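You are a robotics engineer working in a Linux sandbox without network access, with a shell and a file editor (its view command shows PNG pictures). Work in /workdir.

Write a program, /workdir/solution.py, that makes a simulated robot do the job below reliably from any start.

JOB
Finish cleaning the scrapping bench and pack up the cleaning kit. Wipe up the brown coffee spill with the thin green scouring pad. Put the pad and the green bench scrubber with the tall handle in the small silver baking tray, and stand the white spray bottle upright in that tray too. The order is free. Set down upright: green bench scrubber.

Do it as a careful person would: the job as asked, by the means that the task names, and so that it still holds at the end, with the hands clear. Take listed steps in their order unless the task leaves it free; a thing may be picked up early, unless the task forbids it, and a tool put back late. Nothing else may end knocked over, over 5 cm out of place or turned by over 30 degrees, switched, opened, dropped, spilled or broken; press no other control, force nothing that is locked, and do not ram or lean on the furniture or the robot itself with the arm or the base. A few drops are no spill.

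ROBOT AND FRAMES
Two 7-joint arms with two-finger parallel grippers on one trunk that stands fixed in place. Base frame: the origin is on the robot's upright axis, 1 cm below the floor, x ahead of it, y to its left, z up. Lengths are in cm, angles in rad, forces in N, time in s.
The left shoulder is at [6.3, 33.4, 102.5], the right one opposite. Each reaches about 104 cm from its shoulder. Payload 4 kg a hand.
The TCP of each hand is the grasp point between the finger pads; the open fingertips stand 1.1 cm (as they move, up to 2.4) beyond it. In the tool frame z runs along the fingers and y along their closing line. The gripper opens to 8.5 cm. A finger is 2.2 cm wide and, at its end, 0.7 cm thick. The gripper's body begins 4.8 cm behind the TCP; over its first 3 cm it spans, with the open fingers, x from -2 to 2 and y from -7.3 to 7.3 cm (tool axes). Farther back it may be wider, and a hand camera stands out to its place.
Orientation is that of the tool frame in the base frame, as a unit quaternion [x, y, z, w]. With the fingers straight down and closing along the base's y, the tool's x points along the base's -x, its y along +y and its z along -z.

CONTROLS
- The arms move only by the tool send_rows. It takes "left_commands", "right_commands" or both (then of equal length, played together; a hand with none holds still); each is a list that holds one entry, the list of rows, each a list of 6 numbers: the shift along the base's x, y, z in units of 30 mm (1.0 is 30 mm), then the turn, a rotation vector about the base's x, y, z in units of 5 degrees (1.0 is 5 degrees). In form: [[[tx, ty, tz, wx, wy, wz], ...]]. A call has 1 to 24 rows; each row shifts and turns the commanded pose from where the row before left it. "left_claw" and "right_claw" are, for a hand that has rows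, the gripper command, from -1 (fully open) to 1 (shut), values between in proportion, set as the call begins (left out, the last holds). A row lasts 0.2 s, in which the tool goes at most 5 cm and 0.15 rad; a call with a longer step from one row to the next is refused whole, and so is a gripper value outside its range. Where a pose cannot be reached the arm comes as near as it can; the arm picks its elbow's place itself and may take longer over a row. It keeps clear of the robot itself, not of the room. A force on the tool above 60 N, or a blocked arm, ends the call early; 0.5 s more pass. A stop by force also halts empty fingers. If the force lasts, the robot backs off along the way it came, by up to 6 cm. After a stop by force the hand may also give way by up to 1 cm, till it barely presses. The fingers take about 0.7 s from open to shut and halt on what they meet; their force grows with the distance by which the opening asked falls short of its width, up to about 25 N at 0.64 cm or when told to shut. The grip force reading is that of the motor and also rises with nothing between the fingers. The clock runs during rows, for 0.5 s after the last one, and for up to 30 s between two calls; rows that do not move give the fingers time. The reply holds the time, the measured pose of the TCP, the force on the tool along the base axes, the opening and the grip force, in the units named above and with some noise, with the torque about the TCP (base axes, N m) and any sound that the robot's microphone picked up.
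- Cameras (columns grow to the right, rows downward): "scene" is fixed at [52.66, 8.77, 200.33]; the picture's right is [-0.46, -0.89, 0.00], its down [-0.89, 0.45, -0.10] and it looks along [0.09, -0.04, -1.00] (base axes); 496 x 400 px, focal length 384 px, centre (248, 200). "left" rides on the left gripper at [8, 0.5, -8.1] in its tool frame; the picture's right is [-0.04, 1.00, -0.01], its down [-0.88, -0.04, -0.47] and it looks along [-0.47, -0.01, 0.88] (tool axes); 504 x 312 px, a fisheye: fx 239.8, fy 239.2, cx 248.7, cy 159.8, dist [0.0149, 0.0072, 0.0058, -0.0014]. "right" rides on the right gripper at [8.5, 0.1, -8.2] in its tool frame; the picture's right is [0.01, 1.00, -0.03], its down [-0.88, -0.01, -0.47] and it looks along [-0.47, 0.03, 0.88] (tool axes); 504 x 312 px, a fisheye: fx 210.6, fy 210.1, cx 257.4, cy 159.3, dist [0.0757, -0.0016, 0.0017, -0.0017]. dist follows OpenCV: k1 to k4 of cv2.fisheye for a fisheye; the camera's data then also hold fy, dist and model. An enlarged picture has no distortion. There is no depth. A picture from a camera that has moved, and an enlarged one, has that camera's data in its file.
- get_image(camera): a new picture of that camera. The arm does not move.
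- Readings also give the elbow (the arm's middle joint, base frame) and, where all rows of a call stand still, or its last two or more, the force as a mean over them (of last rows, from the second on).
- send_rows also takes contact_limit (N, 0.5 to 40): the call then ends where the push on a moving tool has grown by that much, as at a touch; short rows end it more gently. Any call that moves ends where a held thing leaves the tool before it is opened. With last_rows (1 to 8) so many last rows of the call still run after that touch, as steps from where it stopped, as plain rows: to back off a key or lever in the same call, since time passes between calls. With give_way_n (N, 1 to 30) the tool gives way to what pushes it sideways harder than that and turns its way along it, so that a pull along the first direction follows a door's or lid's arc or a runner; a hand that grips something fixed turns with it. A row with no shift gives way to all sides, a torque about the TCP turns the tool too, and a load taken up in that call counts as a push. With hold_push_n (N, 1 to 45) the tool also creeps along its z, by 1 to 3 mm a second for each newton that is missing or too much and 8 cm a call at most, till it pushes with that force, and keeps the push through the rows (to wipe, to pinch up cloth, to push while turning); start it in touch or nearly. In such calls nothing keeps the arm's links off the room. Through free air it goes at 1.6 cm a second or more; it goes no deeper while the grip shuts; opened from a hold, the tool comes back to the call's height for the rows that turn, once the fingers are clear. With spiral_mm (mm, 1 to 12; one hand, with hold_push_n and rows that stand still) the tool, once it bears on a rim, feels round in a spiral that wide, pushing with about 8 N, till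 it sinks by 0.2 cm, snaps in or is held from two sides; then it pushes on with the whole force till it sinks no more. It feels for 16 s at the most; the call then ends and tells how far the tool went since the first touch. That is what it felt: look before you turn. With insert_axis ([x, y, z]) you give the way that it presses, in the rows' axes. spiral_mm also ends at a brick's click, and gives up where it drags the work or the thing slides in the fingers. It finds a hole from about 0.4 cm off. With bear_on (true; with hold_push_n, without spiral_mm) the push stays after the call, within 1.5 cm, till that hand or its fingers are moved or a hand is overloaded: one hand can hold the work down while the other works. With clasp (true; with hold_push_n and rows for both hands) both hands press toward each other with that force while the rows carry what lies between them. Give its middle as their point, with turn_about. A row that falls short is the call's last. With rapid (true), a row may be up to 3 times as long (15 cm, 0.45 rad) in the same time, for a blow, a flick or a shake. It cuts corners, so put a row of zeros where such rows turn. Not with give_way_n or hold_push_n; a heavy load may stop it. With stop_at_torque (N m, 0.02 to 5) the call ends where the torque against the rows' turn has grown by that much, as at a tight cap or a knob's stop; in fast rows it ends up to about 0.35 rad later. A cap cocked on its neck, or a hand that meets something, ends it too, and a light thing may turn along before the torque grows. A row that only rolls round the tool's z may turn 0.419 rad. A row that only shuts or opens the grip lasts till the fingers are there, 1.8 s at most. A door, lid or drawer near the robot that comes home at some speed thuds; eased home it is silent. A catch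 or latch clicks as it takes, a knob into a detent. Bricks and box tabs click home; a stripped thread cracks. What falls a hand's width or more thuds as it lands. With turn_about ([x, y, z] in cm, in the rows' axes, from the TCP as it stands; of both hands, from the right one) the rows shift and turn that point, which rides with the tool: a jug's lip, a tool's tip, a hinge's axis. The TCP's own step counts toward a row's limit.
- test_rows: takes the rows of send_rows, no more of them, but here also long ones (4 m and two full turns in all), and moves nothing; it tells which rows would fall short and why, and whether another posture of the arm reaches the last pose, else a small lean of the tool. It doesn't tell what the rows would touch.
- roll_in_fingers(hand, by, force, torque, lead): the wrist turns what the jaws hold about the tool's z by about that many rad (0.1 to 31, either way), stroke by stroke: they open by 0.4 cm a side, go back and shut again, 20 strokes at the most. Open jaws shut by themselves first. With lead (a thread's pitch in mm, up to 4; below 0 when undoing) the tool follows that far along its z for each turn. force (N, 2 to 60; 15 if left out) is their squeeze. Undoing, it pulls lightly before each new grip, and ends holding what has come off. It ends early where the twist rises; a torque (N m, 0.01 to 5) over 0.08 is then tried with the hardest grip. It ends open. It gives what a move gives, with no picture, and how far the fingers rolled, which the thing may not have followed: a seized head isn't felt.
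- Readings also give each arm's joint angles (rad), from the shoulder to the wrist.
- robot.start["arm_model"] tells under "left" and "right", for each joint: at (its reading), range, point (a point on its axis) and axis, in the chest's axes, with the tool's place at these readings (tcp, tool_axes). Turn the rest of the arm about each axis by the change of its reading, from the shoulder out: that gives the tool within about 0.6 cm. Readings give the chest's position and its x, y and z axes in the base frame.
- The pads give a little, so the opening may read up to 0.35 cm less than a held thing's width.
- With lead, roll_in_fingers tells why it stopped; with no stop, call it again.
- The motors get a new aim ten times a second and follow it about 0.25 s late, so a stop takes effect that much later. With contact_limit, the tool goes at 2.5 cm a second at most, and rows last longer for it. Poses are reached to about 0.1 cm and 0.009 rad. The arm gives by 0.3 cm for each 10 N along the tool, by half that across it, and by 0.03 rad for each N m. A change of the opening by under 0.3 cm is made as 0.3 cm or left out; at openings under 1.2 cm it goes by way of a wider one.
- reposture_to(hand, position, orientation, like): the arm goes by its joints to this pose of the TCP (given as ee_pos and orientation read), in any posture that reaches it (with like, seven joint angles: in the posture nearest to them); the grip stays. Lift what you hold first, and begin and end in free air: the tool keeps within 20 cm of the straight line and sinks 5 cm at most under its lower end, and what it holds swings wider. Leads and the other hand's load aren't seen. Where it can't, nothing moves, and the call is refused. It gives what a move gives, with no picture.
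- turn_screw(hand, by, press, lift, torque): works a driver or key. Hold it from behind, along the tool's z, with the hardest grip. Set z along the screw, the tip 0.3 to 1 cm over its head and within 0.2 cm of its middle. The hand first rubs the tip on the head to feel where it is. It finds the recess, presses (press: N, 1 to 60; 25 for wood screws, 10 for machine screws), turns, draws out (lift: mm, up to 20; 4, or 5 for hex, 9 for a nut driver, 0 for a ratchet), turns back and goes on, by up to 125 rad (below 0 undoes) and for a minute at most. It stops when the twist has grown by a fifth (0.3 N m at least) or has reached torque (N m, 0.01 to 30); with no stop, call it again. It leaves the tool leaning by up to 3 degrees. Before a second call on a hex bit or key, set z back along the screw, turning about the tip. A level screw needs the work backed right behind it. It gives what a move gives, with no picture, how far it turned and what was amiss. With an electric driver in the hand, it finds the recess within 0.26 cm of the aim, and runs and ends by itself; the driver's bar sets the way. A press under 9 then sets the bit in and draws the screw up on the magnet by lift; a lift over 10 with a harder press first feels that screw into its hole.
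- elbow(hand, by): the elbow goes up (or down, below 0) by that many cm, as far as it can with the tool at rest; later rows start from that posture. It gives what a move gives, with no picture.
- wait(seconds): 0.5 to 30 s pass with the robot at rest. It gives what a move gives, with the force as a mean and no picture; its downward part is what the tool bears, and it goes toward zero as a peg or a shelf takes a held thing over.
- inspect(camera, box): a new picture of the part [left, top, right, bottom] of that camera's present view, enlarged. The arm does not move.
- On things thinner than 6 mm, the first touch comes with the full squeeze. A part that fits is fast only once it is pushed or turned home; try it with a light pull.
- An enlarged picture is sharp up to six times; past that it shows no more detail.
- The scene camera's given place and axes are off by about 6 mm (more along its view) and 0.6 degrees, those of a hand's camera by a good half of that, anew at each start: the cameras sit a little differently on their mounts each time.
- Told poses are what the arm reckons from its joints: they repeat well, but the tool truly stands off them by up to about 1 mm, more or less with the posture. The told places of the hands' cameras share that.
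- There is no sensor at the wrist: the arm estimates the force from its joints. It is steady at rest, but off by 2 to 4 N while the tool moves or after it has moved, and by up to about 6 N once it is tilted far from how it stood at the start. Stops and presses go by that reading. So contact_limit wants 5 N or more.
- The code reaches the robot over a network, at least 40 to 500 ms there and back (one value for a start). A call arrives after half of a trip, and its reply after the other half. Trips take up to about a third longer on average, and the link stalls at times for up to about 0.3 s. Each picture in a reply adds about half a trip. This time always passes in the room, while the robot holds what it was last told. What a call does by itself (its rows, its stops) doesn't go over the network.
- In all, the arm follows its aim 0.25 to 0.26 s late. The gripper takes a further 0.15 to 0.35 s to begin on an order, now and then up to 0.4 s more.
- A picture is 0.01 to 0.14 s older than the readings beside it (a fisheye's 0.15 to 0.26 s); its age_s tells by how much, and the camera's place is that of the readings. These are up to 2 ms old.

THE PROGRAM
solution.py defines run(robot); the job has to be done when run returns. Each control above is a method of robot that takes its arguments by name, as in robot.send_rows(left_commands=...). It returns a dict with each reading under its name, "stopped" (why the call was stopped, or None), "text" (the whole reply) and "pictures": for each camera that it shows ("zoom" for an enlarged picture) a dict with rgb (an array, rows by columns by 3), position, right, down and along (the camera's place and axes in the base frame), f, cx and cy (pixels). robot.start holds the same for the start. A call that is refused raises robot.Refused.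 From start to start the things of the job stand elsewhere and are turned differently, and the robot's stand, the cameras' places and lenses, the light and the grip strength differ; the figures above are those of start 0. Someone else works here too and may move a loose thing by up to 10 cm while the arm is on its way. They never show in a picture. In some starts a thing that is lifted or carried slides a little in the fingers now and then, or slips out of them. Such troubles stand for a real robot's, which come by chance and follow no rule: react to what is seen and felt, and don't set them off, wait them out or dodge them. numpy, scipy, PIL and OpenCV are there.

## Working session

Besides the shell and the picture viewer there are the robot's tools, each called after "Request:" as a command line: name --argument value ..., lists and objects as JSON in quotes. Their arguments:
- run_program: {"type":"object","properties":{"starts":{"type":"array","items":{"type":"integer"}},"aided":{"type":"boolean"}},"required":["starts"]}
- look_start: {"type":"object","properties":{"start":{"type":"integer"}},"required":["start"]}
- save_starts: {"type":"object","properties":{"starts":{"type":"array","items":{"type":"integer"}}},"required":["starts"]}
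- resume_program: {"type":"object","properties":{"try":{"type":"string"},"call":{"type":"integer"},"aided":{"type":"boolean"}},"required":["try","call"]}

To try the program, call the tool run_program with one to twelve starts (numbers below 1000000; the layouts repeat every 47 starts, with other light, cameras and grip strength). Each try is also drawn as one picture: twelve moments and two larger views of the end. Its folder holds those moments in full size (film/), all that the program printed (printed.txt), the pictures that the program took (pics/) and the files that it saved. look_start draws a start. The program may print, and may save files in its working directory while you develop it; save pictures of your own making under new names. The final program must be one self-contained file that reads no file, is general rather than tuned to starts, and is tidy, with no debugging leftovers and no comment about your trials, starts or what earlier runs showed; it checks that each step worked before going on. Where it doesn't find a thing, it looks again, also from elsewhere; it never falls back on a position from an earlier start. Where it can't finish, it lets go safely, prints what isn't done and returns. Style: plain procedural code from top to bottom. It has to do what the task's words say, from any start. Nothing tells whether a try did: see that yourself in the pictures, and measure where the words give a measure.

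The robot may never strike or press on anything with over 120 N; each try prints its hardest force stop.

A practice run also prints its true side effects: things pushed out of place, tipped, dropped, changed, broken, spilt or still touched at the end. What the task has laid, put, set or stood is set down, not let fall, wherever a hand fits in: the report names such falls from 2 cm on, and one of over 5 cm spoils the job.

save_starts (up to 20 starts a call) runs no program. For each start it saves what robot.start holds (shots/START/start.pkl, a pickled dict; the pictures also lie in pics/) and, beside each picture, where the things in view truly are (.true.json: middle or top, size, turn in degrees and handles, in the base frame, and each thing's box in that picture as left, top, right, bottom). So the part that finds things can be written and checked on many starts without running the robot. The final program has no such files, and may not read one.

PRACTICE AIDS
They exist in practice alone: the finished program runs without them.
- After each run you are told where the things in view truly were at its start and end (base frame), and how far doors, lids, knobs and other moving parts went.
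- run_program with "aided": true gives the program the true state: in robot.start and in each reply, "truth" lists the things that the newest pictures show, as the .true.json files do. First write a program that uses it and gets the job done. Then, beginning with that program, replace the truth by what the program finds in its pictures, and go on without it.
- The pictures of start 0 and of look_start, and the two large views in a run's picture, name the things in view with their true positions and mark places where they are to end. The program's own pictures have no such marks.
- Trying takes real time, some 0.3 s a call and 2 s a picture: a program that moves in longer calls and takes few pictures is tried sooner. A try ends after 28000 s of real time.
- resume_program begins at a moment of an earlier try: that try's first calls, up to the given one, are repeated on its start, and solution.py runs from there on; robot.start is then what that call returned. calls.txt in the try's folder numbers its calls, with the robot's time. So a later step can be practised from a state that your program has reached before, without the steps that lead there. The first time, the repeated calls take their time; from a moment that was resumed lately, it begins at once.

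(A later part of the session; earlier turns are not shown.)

```bash
cd /workdir/dev && cat src/00_head.py src/25_calls.py src/58_look.py src/90_run.py
```

```text
"""Wipe up the spill with the scouring pad, then pack the pad, the scrubber and the bottle into the tray.

The pad is wider than the jaws open. It is slid under the fingertips over the spill and on to the
bench's front edge, pinched there and laid in the tray. The scrubber is carried by its handle and the
bottle by its neck. Lengths are in cm; angles are in degrees, except for joints and rotation vectors.
"""
import time

import cv2
import numpy as np
from scipy import ndimage
from scipy.linalg import block_diag
from scipy.spatial import ConvexHull
from scipy.spatial.transform import Rotation

HANDS = ("left", "right")
CAMERAS = ("scene", "left", "right")
TALL = ("bottle", "scrubber")
OTHER = {"left": "right", "right": "left"}
UP = np.array([0.0, 0.0, 1.0])
GRID = np.stack(np.meshgrid(np.arange(-10.0, 140.0), np.arange(-135.0, 135.0), 0.0, indexing="ij"), -1)[:, :, 0]
RANDOM = np.random.default_rng(0)

OPEN = 8.5
LEAST_ELBOW_BEND = 0.15
ROLL_JOINT_RESERVE = 0.2
BLOCKED = 1000.0
HOVER = 4.0
STAND_OFF = 13.0
RETREAT = 10.0
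CARRYING_HEIGHT = 4.4
ROWS_BETWEEN_LOOKS = 13
# How far, and toward which bearing, the middle of a carry may leave the straight line.
DETOURS = np.array([(0, 0)] + [(far, angle + 3 * far) for far in (9, 19) for angle in range(0, 360, 60)])
LOOKOUT_SIDE = 85
ROUNDS = 20
STROKE = 22.0
SLIDE_STEP = 0.28
PINCH_WIDTH = 3.8
LAYING_WIDTH = 4.0
HANDLE_TOP = np.array([-6.87, 0.0, 19.6])
HANDLE_AXIS = np.array([-0.41, 0.0, 0.91])
CLEAR_WIDTH = 6.0
# How much wider and lower the jaws go to get off a thing, try after try.
RELEASES = [(1.6, 0.0), (1.6, 1.0), (0.8, 1.5), (OPEN, 1.5)]
# Weights in N: of the things, and of the arm as it bears on its elbow, its wrist and its TCP.
WEIGHTS = {"scrubber": 2.5, "bottle": 8.0}
ARM_WEIGHTS = np.array([19.4, 19.0, 11.4])
SHOULDER_TORQUE = 34.3
HELD_WIDTHS = {"pad": (0.2, 1.4), "scrubber": (1.2, 3.2), "bottle": (1.5, 5.2)}
RUBBING = np.array([(3, 2, 0), (-3, 2, 0), (3, -2, 0), (-3, -2, 0), (3, 0, 0), (-3, 0, 0)])
PAD_THICKNESS = 0.9
PAD_BEHIND_EDGE = 2.2
TRAY_FLOOR = 0.35
TRAY_HEIGHT = 2.0
# Half length and half width of each foot, and of the room inside the tray.
FEET = {"pad": (7.5, 5.0), "scrubber": (8.5, 4.1), "bottle": (5.4, 2.9), "tray": (15.0, 11.0)}
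TRAY_ROOM = np.array([14.3, 10.3])
# Holds on the bottle's neck that keep the fingers under its trigger: the least and the most angle between
# the hand's side and the trigger's, the height, the tool's pitch, and a cost.
NECK_HOLDS = [(140, 180, 19.1, 0, 0), (140, 180, 19.1, 10, 0.5), (80, 135, 18.3, 0, 3), (95, 135, 18.3, 10, 3),
              (70, 100, 18.2, -8, 4), (30, 65, 18.0, -16, 7), (0, 25, 17.5, -8, 4)]
FALLEN_NECK_HOLDS = [(45 + max(pitch, 0) * 0.7, 140, 18.8, pitch, abs(pitch) / 8) for pitch in range(-42, 50, 13)]
# A thing counts as level up to one lean and as fallen from another; the ways in which it may have tipped.
LEVEL = 4.5
FALLEN = 9.0
TIPPINGS = [(92, 0), (-92, 0), (60, 0), (-60, 0), (22, 0), (-22, 0), (0, 20), (0, -20), (0, -90)]
USUAL_BENCH_HEIGHT = 92.0
PICTURE_AGE = 0.3
# How far off the setup may be at first: each camera's shift and turn on its mount, then the bench's height.
SETUP_SPREAD = np.append(np.repeat([0.7, 0.01, 0.35, 0.006, 0.35, 0.006], 3), 3.0)
SETUP_DRIFT = np.append(0.03 * SETUP_SPREAD[:18], 0.01)

# Boxes (lowest corner, highest corner) to keep clear of, each in its owner's frame. A thing's frame
# lies under the middle of its foot; the bench's lies on its front edge, with x toward the wall.
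BOXES = {
    "robot": [((-8, -3, 70), (-2, 3, 220)), ((-9, -47, 0), (18, 47, 75)), ((-99, -200, 0), (-26, 200, 220)),
              ((1, 27.5, 70), (11.5, 39, 107.5)), ((1, -39, 70), (11.5, -27.5, 107.5))],
    "bench": [((0, -200, -99), (70, 200, 0)), ((60, -200, 0), (99, 200, 99)), ((51, -200, 29), (99, 200, 99)),
              ((8, -200, 52), (99, 200, 130))],
    "tray": [((-15, -11, 0), (-14, 11, 2)), ((14, -11, 0), (15, 11, 2)),
             ((-15, -11, 0), (15, -10, 2)), ((-15, 10, 0), (15, 11, 2))],
    "pad": [((-7.5, -5, 0), (7.5, 5, 0.9))],
    "scrubber": [((-8.5, -4.1, 0), (8.5, 4.1, 4)), ((-4.5, -1.1, 4), (0.3, 1.1, 13)),
                 ((-8, -1.1, 13), (-3, 1.1, 20.5))],
    "bottle": [((-5.25, -2.9, 0), (5.25, 2.9, 15)), ((-5.85, -1.6, 15), (3.9, 1.6, 27))],
}

# Balls round the arm: (share of the way along the bone, radius), and (x, y, z, radius) in the tool frame.
UPPER_ARM_BALLS = np.array([(0.4, 5.3), (0.6, 5.3), (0.8, 5.8), (1.0, 7.0)])
FOREARM_BALLS = np.array([(0.22, 6.0), (0.42, 4.8), (0.6, 4.3), (0.8, 5.0), (1.0, 5.7)])
HAND_BALLS = np.array([(0, 0, -25.5, 5.0), (0, 0, -20.5, 4.2), (0, 0, -16, 4.6), (0, 0, -12, 4.3), (0, 0, -8.3, 4.1),
                       (5.8, 2.3, -15.5, 2.9), (5.8, -2.3, -15.5, 2.9), (8.4, 0, -9.3, 2.4), (-4.4, 0, -9.8, 2.5)])


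# ---------------------------------------------------------------- readings and straight moves

def tool_now(world, hand):
    readings = world["readings"]
    return frame(readings[hand + "_ee_pos"], Rotation.from_quat(readings[hand + "_orientation"]).as_matrix())


def joints_now(world, hand):
    return np.array(world["readings"][hand + "_joint angles"])


def opening(world, hand):
    return float(np.clip(world["readings"][hand + "_width"], 0.0, OPEN))


def require(condition, trouble):
    if not condition:
        raise RuntimeError(trouble)


def follow(robot, world, hand, path, width=None, **options):
    """Send one row for each pose of the path; tells whether all of them ran."""
    poses = np.concatenate([[tool_now(world, hand)], path])
    rows = np.hstack([np.diff(poses[:, :3, 3], axis=0) / 3, np.degrees(turn_between(poses[:-1], poses[1:])) / 5])
    if width is not None:
        options[hand + "_claw"] = float(1 - 2 * width / OPEN)
    for first in range(0, len(rows), 24):
        world["readings"] = robot.send_rows(**{hand + "_commands": [rows[first:first + 24].tolist()]}, **options)
        if world["readings"]["stopped"]:
            return False
    return True


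def steps(first, second, step=2.0):
    """The poses of the rows that lead straight from one pose to another, so many cm a row."""
    rows = max(length(second[:3, 3] - first[:3, 3]) / step, length(turn_between(first, second)) / 0.08, 1)
    return between(first, second, int(np.ceil(rows)))


def move(robot, world, hand, goal, step=2.0, **options):
    """Go straight to a pose; tells whether nothing stopped the hand."""
    return follow(robot, world, hand, steps(tool_now(world, hand), goal, step), **options)


def set_jaws(robot, world, hand, width):
    if abs(opening(world, hand) - width) > 0.25:
        follow(robot, world, hand, [tool_now(world, hand)], width)
    return opening(world, hand)


# ---------------------------------------------------------------- looking

def best_of(fits):
    return max(fits, key=lambda fitted: fitted["evidence"])


def fit_standing(world, name, pose, views):
    return fit(world, name, on_bench(world, spot_of(pose)), views, TRAY_FLOOR * over_tray(world, pose))


def fit_freely(world, name, guesses, views):
    found = best_of([fit(world, name, pose, views, None) for pose in guesses])
    return best_of([found, fit(world, name, found["pose"], views, None)])


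def accept(world, name, found, least):
    """Note a fitted pose if it matches well enough, and tell whether it does."""
    if found["match"] > least:
        world["poses"][name] = found["pose"]
    return found["match"] > least


def clearance(world, name, pose):
    """How high over the bench the lowest point of a thing is."""
    return placed(pose, world["models"][name]["points"])[:, 2].min() - world["setup"][18]


def locate(world, name, views):
    """Find a thing in the views and note its pose; tells whether it was found."""
    if name == "tray":
        return locate_tray(world, views)
    if world["load"].get("name") == name:
        return locate_load(world, views)
    known = world["poses"].get(name)
    if name in TALL and known is not None and lean(known) > FALLEN and locate_lying(world, name, views):
        return True
    found, least = best_of([fit_standing(world, name, pose, views) for pose in likely_poses(world, name, views)]), 0.4
    if known is not None:
        unmoved = fit_standing(world, name, known, views)
        if unmoved["evidence"] + 12 > found["evidence"]:
            found, least = unmoved, 0.33
    leaning = fit_freely(world, name, [found["pose"]], views)
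    if (lean(leaning["pose"]) > LEVEL and leaning["match"] > found["match"] + 0.05
            and leaning["evidence"] > found["evidence"] + 15 and clearance(world, name, leaning["pose"]) > -0.7):
        return accept(world, name, leaning, 0.4)
    if found["match"] > 0.48:
        world["setup"], world["doubt"] = found["setup"], found["doubt"] + np.diag(SETUP_DRIFT ** 2)
    return accept(world, name, found, least)


def locate_lying(world, name, views):
    """Find a fallen thing where it was last seen, if possible with the same lean and its lowest point on the bench."""
    known = world["poses"][name]
    rest = known[2, 3] - world["setup"][18] - clearance(world, name, known)
    return (accept(world, name, fit(world, name, known, views, rest), 0.5)
            or accept(world, name, fit_freely(world, name, [known], views), 0.4))


def locate_fallen(world, name, views):
    guesses = np.concatenate([likely_poses(world, name, views, tipping)[:3] for tipping in TIPPINGS])
    return accept(world, name, fit_freely(world, name, guesses, views), 0.42)


def locate_load(world, views):
    """See how the held thing sits in the fingers; tells whether that shows. A hand sees its own pad only edge on."""
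    load, name = world["load"], world["load"]["name"]
    tool, held = tool_now(world, load["hand"]), np.linalg.inv(load["grip"])
    world["poses"][name] = tool @ held
    views = [view for view in views if name in TALL or CAMERAS[view["camera"]] != load["hand"]]
    found = accept(world, name, fit_freely(world, name, [tool @ held], views), 0.5)
    if not found:
        sunk, swung = combinations((0, 2.5, 5) if name in TALL else 0, (-36, -18, 0, 18, 36))
        guesses = shifted(tool @ frame(rotation=turn("y", swung[:, None])) @ held, -sunk[:, None] * UP)
        found = accept(world, name, fit_freely(world, name, guesses, views), 0.33 if name in TALL else 0.48)
    load["grip"] = np.linalg.inv(world["poses"][name]) @ tool
    return found


def look(robot, world, needed, also=(), cameras=CAMERAS):
    """Find the needed thing anew, and the others as far as they show; tells whether the needed one was found."""
    views = take_views(robot, world, cameras)
    found = locate(world, needed, views)
    for name in also:
        if name != needed:
            locate(world, name, views)
    return found


def survey(robot, world):
    """With the arms out of the way, find everything anew; from other lookouts where something is missing."""
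    for side in (None, 40, 0, 110):
        stand_back(robot, world, side)
        views = take_views(robot, world)
        missing = [name for name in PARTS if not locate(world, name, views)]
        missing = [name for name in missing if not (name in world["poses"] and locate_fallen(world, name, views))]
        if len(missing) < len(PARTS):
            locate_bench(world, views)
            missing += [] if locate(world, "tray", views) else ["tray"]
            if world["spill"] is None:
                world["spill"] = find_spill(world, views)
            else:
                brown, shown = brownness(world, views, world["spill"])
                world["spill"] = world["spill"][(brown > 0.12) | ~shown]
            missing += ["spill"] if world["spill"] is None else []
        if not missing:
            break
    if side is not None:
        stand_back(robot, world, LOOKOUT_SIDE)
    return missing


# ---------------------------------------------------------------- the job

def first_world(start):
    """What is known before anything has been looked for."""
    scene = start["pictures"]["scene"]
    camera, axis = np.array(scene["position"]), np.array(scene["along"])
    middle = camera + axis * (USUAL_BENCH_HEIGHT - camera[2]) / axis[2]
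    return {"readings": start, "arms": {hand: read_arm(start, hand) for hand in HANDS},
            "lookouts": {hand: np.array(start[hand + "_joint angles"]) for hand in HANDS},
            "working": "right", "pressing": None, "load": {}, "troubles": 0, "models": build_models(),
            "greys": {}, "setup": np.append(np.zeros(18), USUAL_BENCH_HEIGHT), "doubt": np.diag(SETUP_SPREAD ** 2),
            "scene camera": camera, "middle": middle + 8 * (UP + heading(bearing(middle))),
            "poses": {"robot": frame()}, "spill": None}


def note_stretch(world):
    """Note the stretch of the bench's edge along which its top is known to be in use for this job."""
    bench = world["poses"]["bench"]
    if "marks" not in world:
        world["marks"] = np.array([spot_of(world["poses"][name]) for name in FEET]
                                  + [world["spill"].mean(0) + side * bench[:3, 1] for side in (-22, 22)])
    sideways = offsets_from(bench, world["marks"])[:, 1]
    world["stretch"] = sideways.min(), sideways.max()


def step_away(robot, world):
    """Take a hand that has lost its load away from it, in the direction that is clearest."""
    load, world["load"] = world["load"], {}
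    hand, views = load["hand"], take_views(robot, world)
    if not locate(world, load["name"], views):
        locate_fallen(world, load["name"], views)
    directions = np.vstack([UP, heading(np.arange(0, 360, 45))])
    ways = shifted(tool_now(world, hand), np.arange(1, 9)[:, None] * directions[:, None])
    costs = along(world, hand, np.tile(joints_now(world, hand), (len(ways), 1)), ways, opening(world, hand))[1]
    follow(robot, world, hand, ways[costs.sum(1).argmin()], contact_limit=12)


def free_hands(robot, world):
    """After a trouble, put down what a hand still holds."""
    load = world["load"]
    load["troubles"] = load.get("troubles", 0) + 1
    if not holding(world):
        step_away(robot, world)
    elif load["troubles"] > 2:
        move(robot, world, load["hand"], shifted(tool_now(world, load["hand"]), -30 * UP), step=0.5, contact_limit=7)
        let_go(robot, world)
    elif load["name"] == "pad":
        lay_pad(robot, world)
    else:
        places = tray_places if load["troubles"] == 1 and packed(world, "pad") else bench_places
        set_down(robot, world, {"name": load["name"], "places": places, "place": world["poses"][load["name"]]})


def left_to_do(world):
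    undone = ["spill"] if len(world["spill"]) else []
    return undone + [name for name in ("pad", *TALL) if not packed(world, name)]


def next_step(robot, world, undone):
    fallen = [name for name in TALL if lean(world["poses"][name]) > FALLEN]
    if fallen:
        stand_up(robot, world, fallen)
    elif "spill" in undone:
        wipe_spill(robot, world)
    elif "pad" in undone or not all(len(tray_places(world, name)[0]) for name in undone):
        pack_pad(robot, world)
    else:
        pack_tall(robot, world, undone)


def run(robot):
    world = first_world(robot.start)
    undone, failed_surveys = ["spill", "pad", *TALL], 0
    for attempt in range(ROUNDS):
        try:
            if world["load"]:
                free_hands(robot, world)
            stand_back(robot, world, LOOKOUT_SIDE if attempt < 2 else None)
            missing = survey(robot, world)
            failed_surveys = failed_surveys + 1 if missing else 0
            require(not missing, "not found: " + ", ".join(missing))
            note_stretch(world)
            undone = left_to_do(world)
            if not undone or attempt >= ROUNDS - 4:
                break
            next_step(robot, world, undone)
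            world["troubles"] = 0
        except (RuntimeError, robot.Refused) as trouble:
            print("Trouble:", trouble)
            world["troubles"] += 1
            if failed_surveys > 1:
                break
    for name in undone:
        print("Not done:", "the spill is not wiped up" if name == "spill" else f"the {name} is not packed in the tray")
    if not undone:
        print("Done: the spill is wiped up and the kit stands in the tray.")
```

```bash
cd /workdir/dev && cat src/05_shapes.py src/10_geometry.py src/20_arms.py src/30_room.py src/40_travel.py
```

```text
# What the things look like: convex parts of one colour, each wrapped round level sections
# (z, middle x, half length, half width, roundness from 0 for a rectangle to 1 for an ellipse).
PARTS = {
    "pad": [("green", [(0, 0, 7.35, 4.9, 0), (0.85, 0, 7.35, 4.9, 0)])],
    "scrubber": [("lime", [(0, 0, 8.45, 3.95, 0), (0.7, 0, 8.45, 3.95, 0)]),
                 ("white", [(0.9, 0, 7.45, 4.15, 1), (1.8, 0, 6.85, 3.6, 1), (5.7, -0.4, 1.85, 1.05, 1)]),
                 ("lime", [(5.7, -1.25, 1.0, 1.05, 1), (8.8, -2, 1.1, 1.07, 1)]),
                 ("lime", [(8.8, -2, 1.1, 1.07, 1), (19.6, -6.87, 1.1, 1.07, 1), (20.25, -6.35, 0.3, 0.6, 1)])],
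    "bottle": [("white", [(0.3, 0, 5.2, 2.8, 0.8), (9.3, 0, 5.35, 2.9, 0.8), (11.9, 0, 4.6, 2.55, 0.8),
                          (18.4, 0, 1.35, 1.35, 1)]),
               ("teal", [(20.8, 0, 1.6, 1.6, 1), (22.6, 0, 1.6, 1.6, 1)]),
               ("teal", [(20.1, -4.1, 0.28, 0.56, 0), (22, -4.35, 0.33, 0.56, 0)]),
               ("teal", [(22, -4.35, 0.33, 0.56, 0), (24.45, -3.75, 0.36, 0.56, 0)]),
               ("teal", [(25.2, -5.2, 0.58, 0.73, 0), (26.7, -5.2, 0.58, 0.73, 0)]),
               ("white", [(23.9, 1.4, 2.3, 1.2, 0.2), (24.95, -0.45, 3.95, 1.2, 0.2), (26.4, -0.8, 3.6, 1.2, 0.2),
                          (26.85, -1.6, 2.8, 1.1, 0.2)])],
}
# Pairs of a bright and a dark line: round the tray (how far each lies outside its outline, and their height),
# and along the bench's edge (how far each lies behind it).
TRAY_CONTRASTS = [(0.0, 0.4, 1.7), (-0.1, 0.3, 1.7), (-0.1, -0.5, 1.7),
                  (-0.7, -1.1, 0.5), (-0.6, -1.0, 0.5), (-0.2, 0.2, 0.5)]
EDGE_CONTRASTS = np.array([(0.25, -0.25), (0.25, 0.75), (0.9, 1.45)])
ALONG_EDGE = np.arange(-60.0, 61.0, 2.0)
# Hue, the spread allowed round it, and the saturations at which a colour begins and is full.
COLOURS = {"green": (130, 30, 0.08, 0.35), "lime": (84, 20, 0.2, 0.6), "teal": (185, 24, 0.12, 0.5),
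           "brown": (25, 30, 0.3, 0.6)}

# ---------------------------------------------------------------- geometry

def turn(axes, degrees):
    """The rotation matrix, or a stack of them, for one angle about each of the named axes."""
    degrees = np.atleast_1d(degrees)
    matrices = Rotation.from_euler(axes, degrees.reshape(-1, len(axes)), degrees=True).as_matrix()
    return matrices.reshape(degrees.shape[:-1] + (3, 3))


def frame(position=(0, 0, 0), rotation=np.eye(3)):
    """One 4x4 pose, or a stack of them."""
    position, rotation = np.asarray(position, float), np.asarray(rotation, float)
    pose = np.zeros(np.broadcast_shapes(position.shape[:-1], rotation.shape[:-2]) + (4, 4))
    pose[..., :3, :3], pose[..., :3, 3], pose[..., 3, 3] = rotation, position, 1.0
    return pose


def shifted(pose, by):
    return frame(pose[..., :3, 3] + np.asarray(by, float), pose[..., :3, :3])


def backed(tool, distance):
    return shifted(tool, -distance * tool[..., :3, 2])


def placed(pose, points):
    """Points given in the frame of each pose, in the base frame."""
    return np.asarray(points, float) @ np.swapaxes(pose[..., :3, :3], -1, -2) + pose[..., None, :3, 3]


def heading(degrees):
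    angle = np.radians(degrees)
    return np.stack([np.cos(angle), np.sin(angle), 0 * angle], -1)


def bearing(vector):
    return np.degrees(np.arctan2(vector[..., 1], vector[..., 0]))


def wrap(degrees, period=360.0):
    return (degrees + period / 2) % period - period / 2


def length(vector):
    return np.linalg.norm(vector, axis=-1)


def turn_between(first, second):
    """Rotation vectors, in base axes, that lead from the first poses to the second."""
    change = second[..., :3, :3] @ np.swapaxes(first[..., :3, :3], -1, -2)
    return Rotation.from_matrix(change.reshape(-1, 3, 3)).as_rotvec().reshape(change.shape[:-1])


def apart(first, second):
    """How unlike two poses are: their distance, and 1 cm for each 0.1 rad of turn."""
    return length(first[..., :3, 3] - second[..., :3, 3]) + 10 * length(turn_between(first, second))


def lean(pose):
    return np.degrees(np.arccos(np.clip(pose[2, 2], -1, 1)))


def between(first, second, steps):
    """Evenly spaced poses after the first, up to and with the second."""
    first, second = np.broadcast_arrays(first, second)
    share = np.arange(1, steps + 1)[:, None] / steps
    turns = turn_between(first, second)[..., None, :] * share
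    rotation = Rotation.from_rotvec(turns.reshape(-1, 3)).as_matrix().reshape(turns.shape + (3,))
    start, end = first[..., None, :3, 3], second[..., None, :3, 3]
    return frame(start + share * (end - start), rotation @ first[..., None, :3, :3])


def combinations(*choices):
    """Every combination of the choices, as one flat array for each."""
    return [values.ravel() for values in np.meshgrid(*choices, indexing="ij")]


def aim(azimuth, pitch, roll=0.0):
    """Tool axes: fingers toward azimuth, pitch below level, camera on top at no roll."""
    angles = np.stack(np.broadcast_arrays(azimuth, np.add(pitch, 90.0), np.add(roll, 180.0)), -1)
    return turn("ZYZ", angles)

# ---------------------------------------------------------------- arm kinematics

def read_arm(start, hand):
    """The joints of one arm, in the base frame."""
    model = start["arm_model"][hand]
    chest = frame(start["chest position"], Rotation.from_matrix(np.transpose(start["chest axes"])).as_matrix())
    axes = np.array(model["axis"]) @ chest[:3, :3].T
    arm = {"at": np.array(model["at"]), "range": np.array(model["range"]), "torque": SHOULDER_TORQUE,
           "points": placed(chest, model["point"]), "axes": axes / length(axes)[:, None],
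           "tool": chest @ frame(model["tcp"], Rotation.from_matrix(np.transpose(model["tool_axes"])).as_matrix())}
    points, axes, tool = chain(arm, np.zeros(7))
    arm.update(shoulder=points[1], signs=np.sign(axes.sum(1)), straight=tool[:3, :3],
               bones=np.diff([points[1, 2], points[3, 2], points[5, 2], tool[2, 3]]))
    return arm


def chain(arm, joints):
    """Joint places, joint axes and tool pose for each set of joint angles."""
    rotation = np.broadcast_to(np.eye(3), joints.shape[:-1] + (3, 3))
    shift = np.zeros(joints.shape[:-1] + (3,))
    points, axes = [], []
    for index, (point, axis) in enumerate(zip(arm["points"], arm["axes"])):
        points.append(rotation @ point + shift)
        axes.append(rotation @ axis)
        angle = (joints[..., index] - arm["at"][index])[..., None, None]
        cross = np.cross(np.eye(3), axis)
        rotation = rotation @ (np.eye(3) + np.sin(angle) * cross + (1 - np.cos(angle)) * (cross @ cross))
        shift = points[-1] - rotation @ point
    return np.stack(points, -2), np.stack(axes, -2), frame(shift, rotation) @ arm["tool"]


def settle(arm, joints, goal, rounds):
    """The least joint motion toward the goal poses, and the miss that remains."""
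    for count in range(rounds + 1):
        points, axes, tool = chain(arm, joints)
        twist = np.cross(tool[..., :3, :3], goal[..., :3, :3], axis=-2).sum(-1) / 2
        error = np.concatenate([(goal[..., :3, 3] - tool[..., :3, 3]) / 100, twist], -1)
        if count == rounds:
            return joints, 100 * length(error)
        effect = np.concatenate([np.cross(axes, tool[..., None, :3, 3] - points) / 100, axes], -1)
        square = np.swapaxes(effect, -1, -2) @ effect + 2e-5 * np.eye(6)
        step = (effect @ np.linalg.solve(square, error[..., None]))[..., 0]
        joints = joints + step / np.maximum(1.0, np.abs(step).max(-1, keepdims=True) / 0.5)


def slack(arm, joints, miss):
    """How far the joints are from their ends; below zero where the pose is out of reach."""
    room = np.minimum(joints - arm["range"][:, 0], arm["range"][:, 1] - joints)
    room[..., 3] = np.minimum(room[..., 3], joints[..., 3] - LEAST_ELBOW_BEND)
    room[..., ::2] -= ROLL_JOINT_RESERVE
    return np.where(miss < 0.3, room.min(-1), -1.0)


def spare_torque(arm, joints, weight):
    """How many N m the shoulder's motor has left with this weight in the hand."""
    points, axes, tool = chain(arm, joints)
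    levers = np.stack([points[..., 3, :], points[..., 5, :], tool[..., :3, 3]], -1) - arm["shoulder"][:, None]
    moment = np.cross(levers @ (ARM_WEIGHTS + (0, 0, weight)), UP) / 100
    return arm["torque"] - np.abs((moment * axes[..., 1, :]).sum(-1))


def posture(arm, goals, swivel=0.0):
    """Joint angles and slack for a stack of poses, the elbow swivelled from its highest place."""
    upper, fore, hand = arm["bones"]
    reach = goals[:, :3, 3] - hand * goals[:, :3, 2] - arm["shoulder"]
    span = length(reach)
    bend = np.arccos(np.clip((span ** 2 - upper ** 2 - fore ** 2) / (2 * upper * fore), -0.95, 0.99))
    tilt = np.arccos(reach[:, 2] / span) - np.arctan2(fore * np.sin(bend), upper + fore * np.cos(bend))
    shoulder = (Rotation.from_rotvec(reach * (np.radians(swivel) / span)[:, None])
                * Rotation.from_euler("ZY", np.column_stack([np.radians(bearing(reach)), tilt])))
    forearm = (shoulder * Rotation.from_rotvec(bend[:, None] * [0, 1, 0])).as_matrix()
    wrist = np.swapaxes(forearm, 1, 2) @ goals[:, :3, :3] @ arm["straight"].T
    triples = []
    for m in (shoulder.as_matrix(), wrist):
        one, other = (np.column_stack([np.arctan2(sign * m[:, 1, 2], sign * m[:, 0, 2]),
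                                       sign * np.arccos(np.clip(m[:, 2, 2], -1, 1)),
                                       np.arctan2(sign * m[:, 2, 1], -sign * m[:, 2, 0])]) for sign in (1, -1))
        triples.append(np.where((length(one) < length(other))[:, None], one, other))
    joints, miss = settle(arm, np.column_stack([triples[0], bend, triples[1]]) * arm["signs"], goals, 5)
    return joints, slack(arm, joints, miss)


def track(arm, joints, paths):
    """The joint angles that rows along each path lead to, and their slack."""
    trail, slacks = [], []
    for index in range(paths.shape[1]):
        joints, miss = settle(arm, joints, paths[:, index], 3)
        trail.append(joints)
        slacks.append(slack(arm, joints, miss))
    return np.stack(trail, 1), np.stack(slacks, 1)


# ---------------------------------------------------------------- keeping clear

def fingertip(width):
    """How far the fingertips stand beyond the TCP at an opening."""
    return np.sqrt(5.7 ** 2 - (width / 2 - 0.47) ** 2) - 3.25


def balls(arm, joints, width):
    """Centres and radii of the balls that wrap an arm and its hand."""
    points, _, tool = chain(arm, joints)
    shoulder, elbow, wrist = (points[..., None, index, :] for index in (1, 3, 5))
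    tip = fingertip(width)
    finger = np.array([(0, width / 2 + 0.7, tip - 1.0, 1.25), (0, width / 2 + 0.7, tip - 2.8, 1.3),
                       (0, width / 2 + 1.7, tip - 4.4, 1.8), (0, 4.7 + width / 15, -6.0 - width / 6, 1.9)])
    hand = np.vstack([HAND_BALLS, finger, finger * (1, -1, 1, 1)])
    centres = [shoulder + UPPER_ARM_BALLS[:, :1] * (elbow - shoulder), elbow + FOREARM_BALLS[:, :1] * (wrist - elbow),
               placed(tool, hand[:, :3])]
    return np.concatenate(centres, -2), np.concatenate([UPPER_ARM_BALLS[:, 1], FOREARM_BALLS[:, 1], hand[:, 3]])


def balls_now(world, hand):
    return balls(world["arms"][hand], joints_now(world, hand), opening(world, hand))


def unease(gap, wanted):
    """A cost that grows as a gap falls short of the wanted one and is prohibitive at a touch."""
    return 10 * np.maximum(1 - gap / wanted, 0) ** 3 + np.where(gap < 0.25, BLOCKED * (1.25 - gap), 0)


def box_gaps(world, name, points):
    """For each of the boxes of a thing or a piece of furniture, how far outside of it the points are."""
    inverse = np.linalg.inv(world["poses"][name]).astype(np.float32)
    local = inverse[:3, :3] @ points.reshape(-1, 3).T.astype(np.float32) + inverse[:3, 3:]
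    gaps = []
    for low, high in np.array(BOXES[name], np.float32)[..., None]:
        outside = np.maximum(low - local, local - high)
        gaps.append(np.sqrt((np.maximum(outside, 0) ** 2).sum(0)) + np.minimum(outside.max(0), 0))
    return np.reshape(gaps, (len(gaps), *points.shape[:-1]))


def crowding(world, hand, centres, radii, spared=(), wanted=5.0):
    """The cost of how near each set of balls comes to the room, the things and the other arm at its lookout."""
    other, centres, radii = OTHER[hand], np.float32(centres), np.float32(radii)
    others, other_radii = map(np.float32, balls(world["arms"][other], world["lookouts"][other], OPEN))
    flat = centres.reshape(-1, 3).T
    squares = (others ** 2).sum(1)[:, None] - 2 * others @ flat + (flat ** 2).sum(0)
    distance = (np.sqrt(np.abs(squares)) - other_radii[:, None]).min(0).reshape(centres.shape[:-1])
    cost = unease((distance - radii).min(-1) - 3.0, wanted).astype(float)
    for name in sorted(set(world["poses"]) - set(spared)):
        cost += unease((box_gaps(world, name, centres) - radii).min(-1), wanted).sum(0)
    return cost


def strain(least_slack):
    return 10 * np.maximum(1 - least_slack / 0.4, 0) ** 2 + BLOCKED * (least_slack < 0.03)


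def stance(world, hand, tools, width, spared=()):
    """The best joint angles for each tool pose, and their cost."""
    arm = world["arms"][hand]
    joints, costs = np.zeros((len(tools), 7)), np.full(len(tools), 2 * BLOCKED)
    todo = length(backed(tools, arm["bones"][2])[:, :3, 3] - arm["shoulder"]) < arm["bones"][:2].sum()
    for swivel in (0, 35, -35):
        todo &= costs > 3
        if todo.any():
            tried, room = posture(arm, tools[todo], swivel)
            cost = strain(room) + crowding(world, hand, *balls(arm, tried, width), spared) + abs(swivel) / 35
            joints[todo] = np.where((cost < costs[todo])[:, None], tried, joints[todo])
            costs[todo] = np.minimum(cost, costs[todo])
    return joints, costs


def along(world, hand, joints, paths, width, spared=()):
    """The joint angles and the cost at each pose of each path, setting out from the given joint angles."""
    arm = world["arms"][hand]
    trail, room = track(arm, joints, paths)
    return trail, strain(room) + crowding(world, hand, *balls(arm, trail, width), spared)


def cheapest(costs, count):
    """The indices of so many of the lowest costs, without the blocked ones."""
    order = np.argsort(costs)[:count]
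    return order[costs[order] < BLOCKED]


def worsening(costs):
    """By how much the costs along each way exceed what they have to be, coming from its two ends."""
    onward, backward = (np.minimum.accumulate(costs[..., ::way], axis=-1)[..., ::way] for way in (1, -1))
    return costs - np.maximum(onward, backward)


def improve(cost_of, guesses, spread, rounds, keep):
    """Random search: the best few guesses are varied less and less. Gives guesses and costs, best first."""
    costs = cost_of(guesses)
    for scale in np.geomspace(1.0, 0.1, rounds):
        parents = np.resize(np.argsort(costs)[:keep], len(guesses))
        guesses, costs = guesses[parents], costs[parents]
        varied = guesses + scale * np.asarray(spread) * RANDOM.standard_normal(guesses.shape)
        varied_costs = cost_of(varied)
        better = varied_costs < costs
        guesses[better], costs[better] = varied[better], varied_costs[better]
    order = np.argsort(costs)
    return guesses[order], costs[order]


# ---------------------------------------------------------------- travel through free air

def route_costs(world, hand, routes, count):
    """The cost at so many points of each leg of each route of joint angles, closest together at the leg's ends.

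    What the hand carries is best kept low and over the bench.
    """
    arm, load = world["arms"][hand], world["load"]
    share = np.sin(np.linspace(0, np.pi / 2, count))[:, None] ** 2
    joints = (routes[:, :-1, None] + share * np.diff(routes, axis=1)[:, :, None]).reshape(len(routes), -1, 7)
    (centres, radii), costs = balls(arm, joints, opening(world, hand)), strain(slack(arm, joints, 0.0)) / 3
    if load.get("hand") != hand:
        return costs + crowding(world, hand, centres, radii, wanted=9.0)
    skin = placed(chain(arm, joints)[2] @ np.linalg.inv(load["grip"]), world["models"][load["name"]]["skin"][:8])
    depth, _, height = np.moveaxis(placed(np.linalg.inv(world["poses"]["bench"]), skin.mean(-2)), -1, 0)
    costs += np.interp(depth, (-20, 0, 7), (5, 3, 0)) + np.interp(height, (14, 44), (0, 3))
    centres, radii = np.concatenate([centres, skin], -2), np.append(radii, np.zeros(8))
    return costs + crowding(world, hand, centres, radii, [load["name"]], wanted=7.0)


def joint_route(world, hand, goal):
    """Joint angles to pass on a clear way to the goal angles."""
    start = joints_now(world, hand)

    def through(vias):
        return np.concatenate([np.tile(start, (len(vias), 1, 1)), vias, np.tile(goal, (len(vias), 1, 1))], 1)

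    def cost_of(vias):
        costs, legs = route_costs(world, hand, through(vias), 20), length(np.diff(through(vias), axis=1))
        return 2 * costs.mean(1) + worsening(costs).max(1) + legs.sum(1)

    if worsening(route_costs(world, hand, np.array([[start, goal]]), 150)).max() < 1.0:
        return [goal]
    straight = np.tile(start + np.array([[1 / 3], [2 / 3]]) * (goal - start), (32, 1, 1))
    for spread in (0.25, 0.35, 0.5, 0.8):
        vias, _ = improve(cost_of, straight, spread, rounds=22, keep=3)
        if worsening(route_costs(world, hand, through(vias[:1]), 100)).max() < 16 * spread:
            return [*vias[0], goal]
    raise RuntimeError(f"no clear way for the {hand} arm")


def travel(robot, world, hand, goal):
    """Go by the joints, in legs on which the tool keeps near the straight line."""
    arm, start = world["arms"][hand], joints_now(world, hand)
    if np.abs(goal - start).max() < 0.2 and apart(chain(arm, goal)[2], tool_now(world, hand)) < 0.6:
        return
    route = joint_route(world, hand, goal)
    while route:
        start = joints_now(world, hand)
        tools = chain(arm, np.linspace(start, route[0], 12))[2]
        way = tools[:, :3, 3]
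        if length(way - np.linspace(way[0], way[-1], 12)).max() > 14 or way[:, 2].min() < way[[0, -1], 2].min() - 3:
            route.insert(0, (start + route[0]) / 2)
            continue
        try:
            world["readings"] = robot.reposture_to(
                hand=hand, position=way[-1].tolist(), like=route[0].tolist(),
                orientation=Rotation.from_matrix(tools[-1, :3, :3]).as_quat().tolist())
        except robot.Refused:
            if np.abs(route[0] - start).max() > 0.3:
                route.insert(0, (start + route[0]) / 2)
                continue
            follow(robot, world, hand, tools[1:], contact_limit=15)
        require(not world["readings"]["stopped"], f"the {hand} arm was stopped on its way")
        route.pop(0)


def lookout(world, hand, target, side):
    """Joint angles near the shoulder, swung out so far to the side, from which the hand's camera sees the target."""
    arm = world["arms"][hand]
    swing, out, height = combinations(np.arange(-60, 131, 10), (22, 29, 36), (22, 28, 34))
    around = bearing(target - arm["shoulder"]) + np.sign(arm["shoulder"][1]) * swing
    wrist = arm["shoulder"] + out[:, None] * heading(around) + height[:, None] * UP
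    sight = target - wrist
    rotation = aim(bearing(sight), np.degrees(np.arcsin(-sight[:, 2] / length(sight))) - 10)
    joints, room = posture(arm, frame(wrist + arm["bones"][2] * rotation[:, :, 2], rotation))
    centres, radii = balls(arm, joints, OPEN)
    watched = target + np.column_stack(combinations((-25, -12, 0, 12), np.arange(-36, 37, 12), -8))
    if "tray" in world["poses"]:
        on_tray = np.column_stack(combinations((-15, -5, 5, 15), (-11, 0, 11), (0, 15)))
        watched = np.vstack([watched, placed(world["poses"]["tray"], on_tray)])
    rays = watched - world["scene camera"]
    off_ray = length(np.cross((centres - world["scene camera"])[:, :, None], rays / length(rays)[:, None]))
    shading = (off_ray < radii[:, None]).any(1).mean(1)
    cost = crowding(world, hand, centres, radii, wanted=10.0) + strain(room) + 12 * shading
    return joints[np.argmin(cost + ((swing - side) / 40) ** 2 - (height + out) / 20)]


def lift_fingers(robot, world):
    """Take the fingertips off the pad, if they are on it."""
    hand, world["pressing"] = world["pressing"], None
    if hand:
        move(robot, world, hand, shifted(tool_now(world, hand), HOVER * UP), step=1.0)


def park(robot, world, hand):
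    lift_fingers(robot, world)
    travel(robot, world, hand, world["lookouts"][hand])


def reach_out(robot, world, hand, joints):
    """Bring one arm to work; the other waits at its lookout."""
    park(robot, world, OTHER[hand])
    world["working"] = hand
    travel(robot, world, hand, joints)


def stand_back(robot, world, side=None):
    """Bring both arms to their lookouts: to new ones, if told how far out to the side."""
    for hand in (world["working"], OTHER[world["working"]]):
        if side is not None:
            world["lookouts"][hand] = lookout(world, hand, world["middle"], side)
        park(robot, world, hand)
        set_jaws(robot, world, hand, max(opening(world, hand), CLEAR_WIDTH))
```

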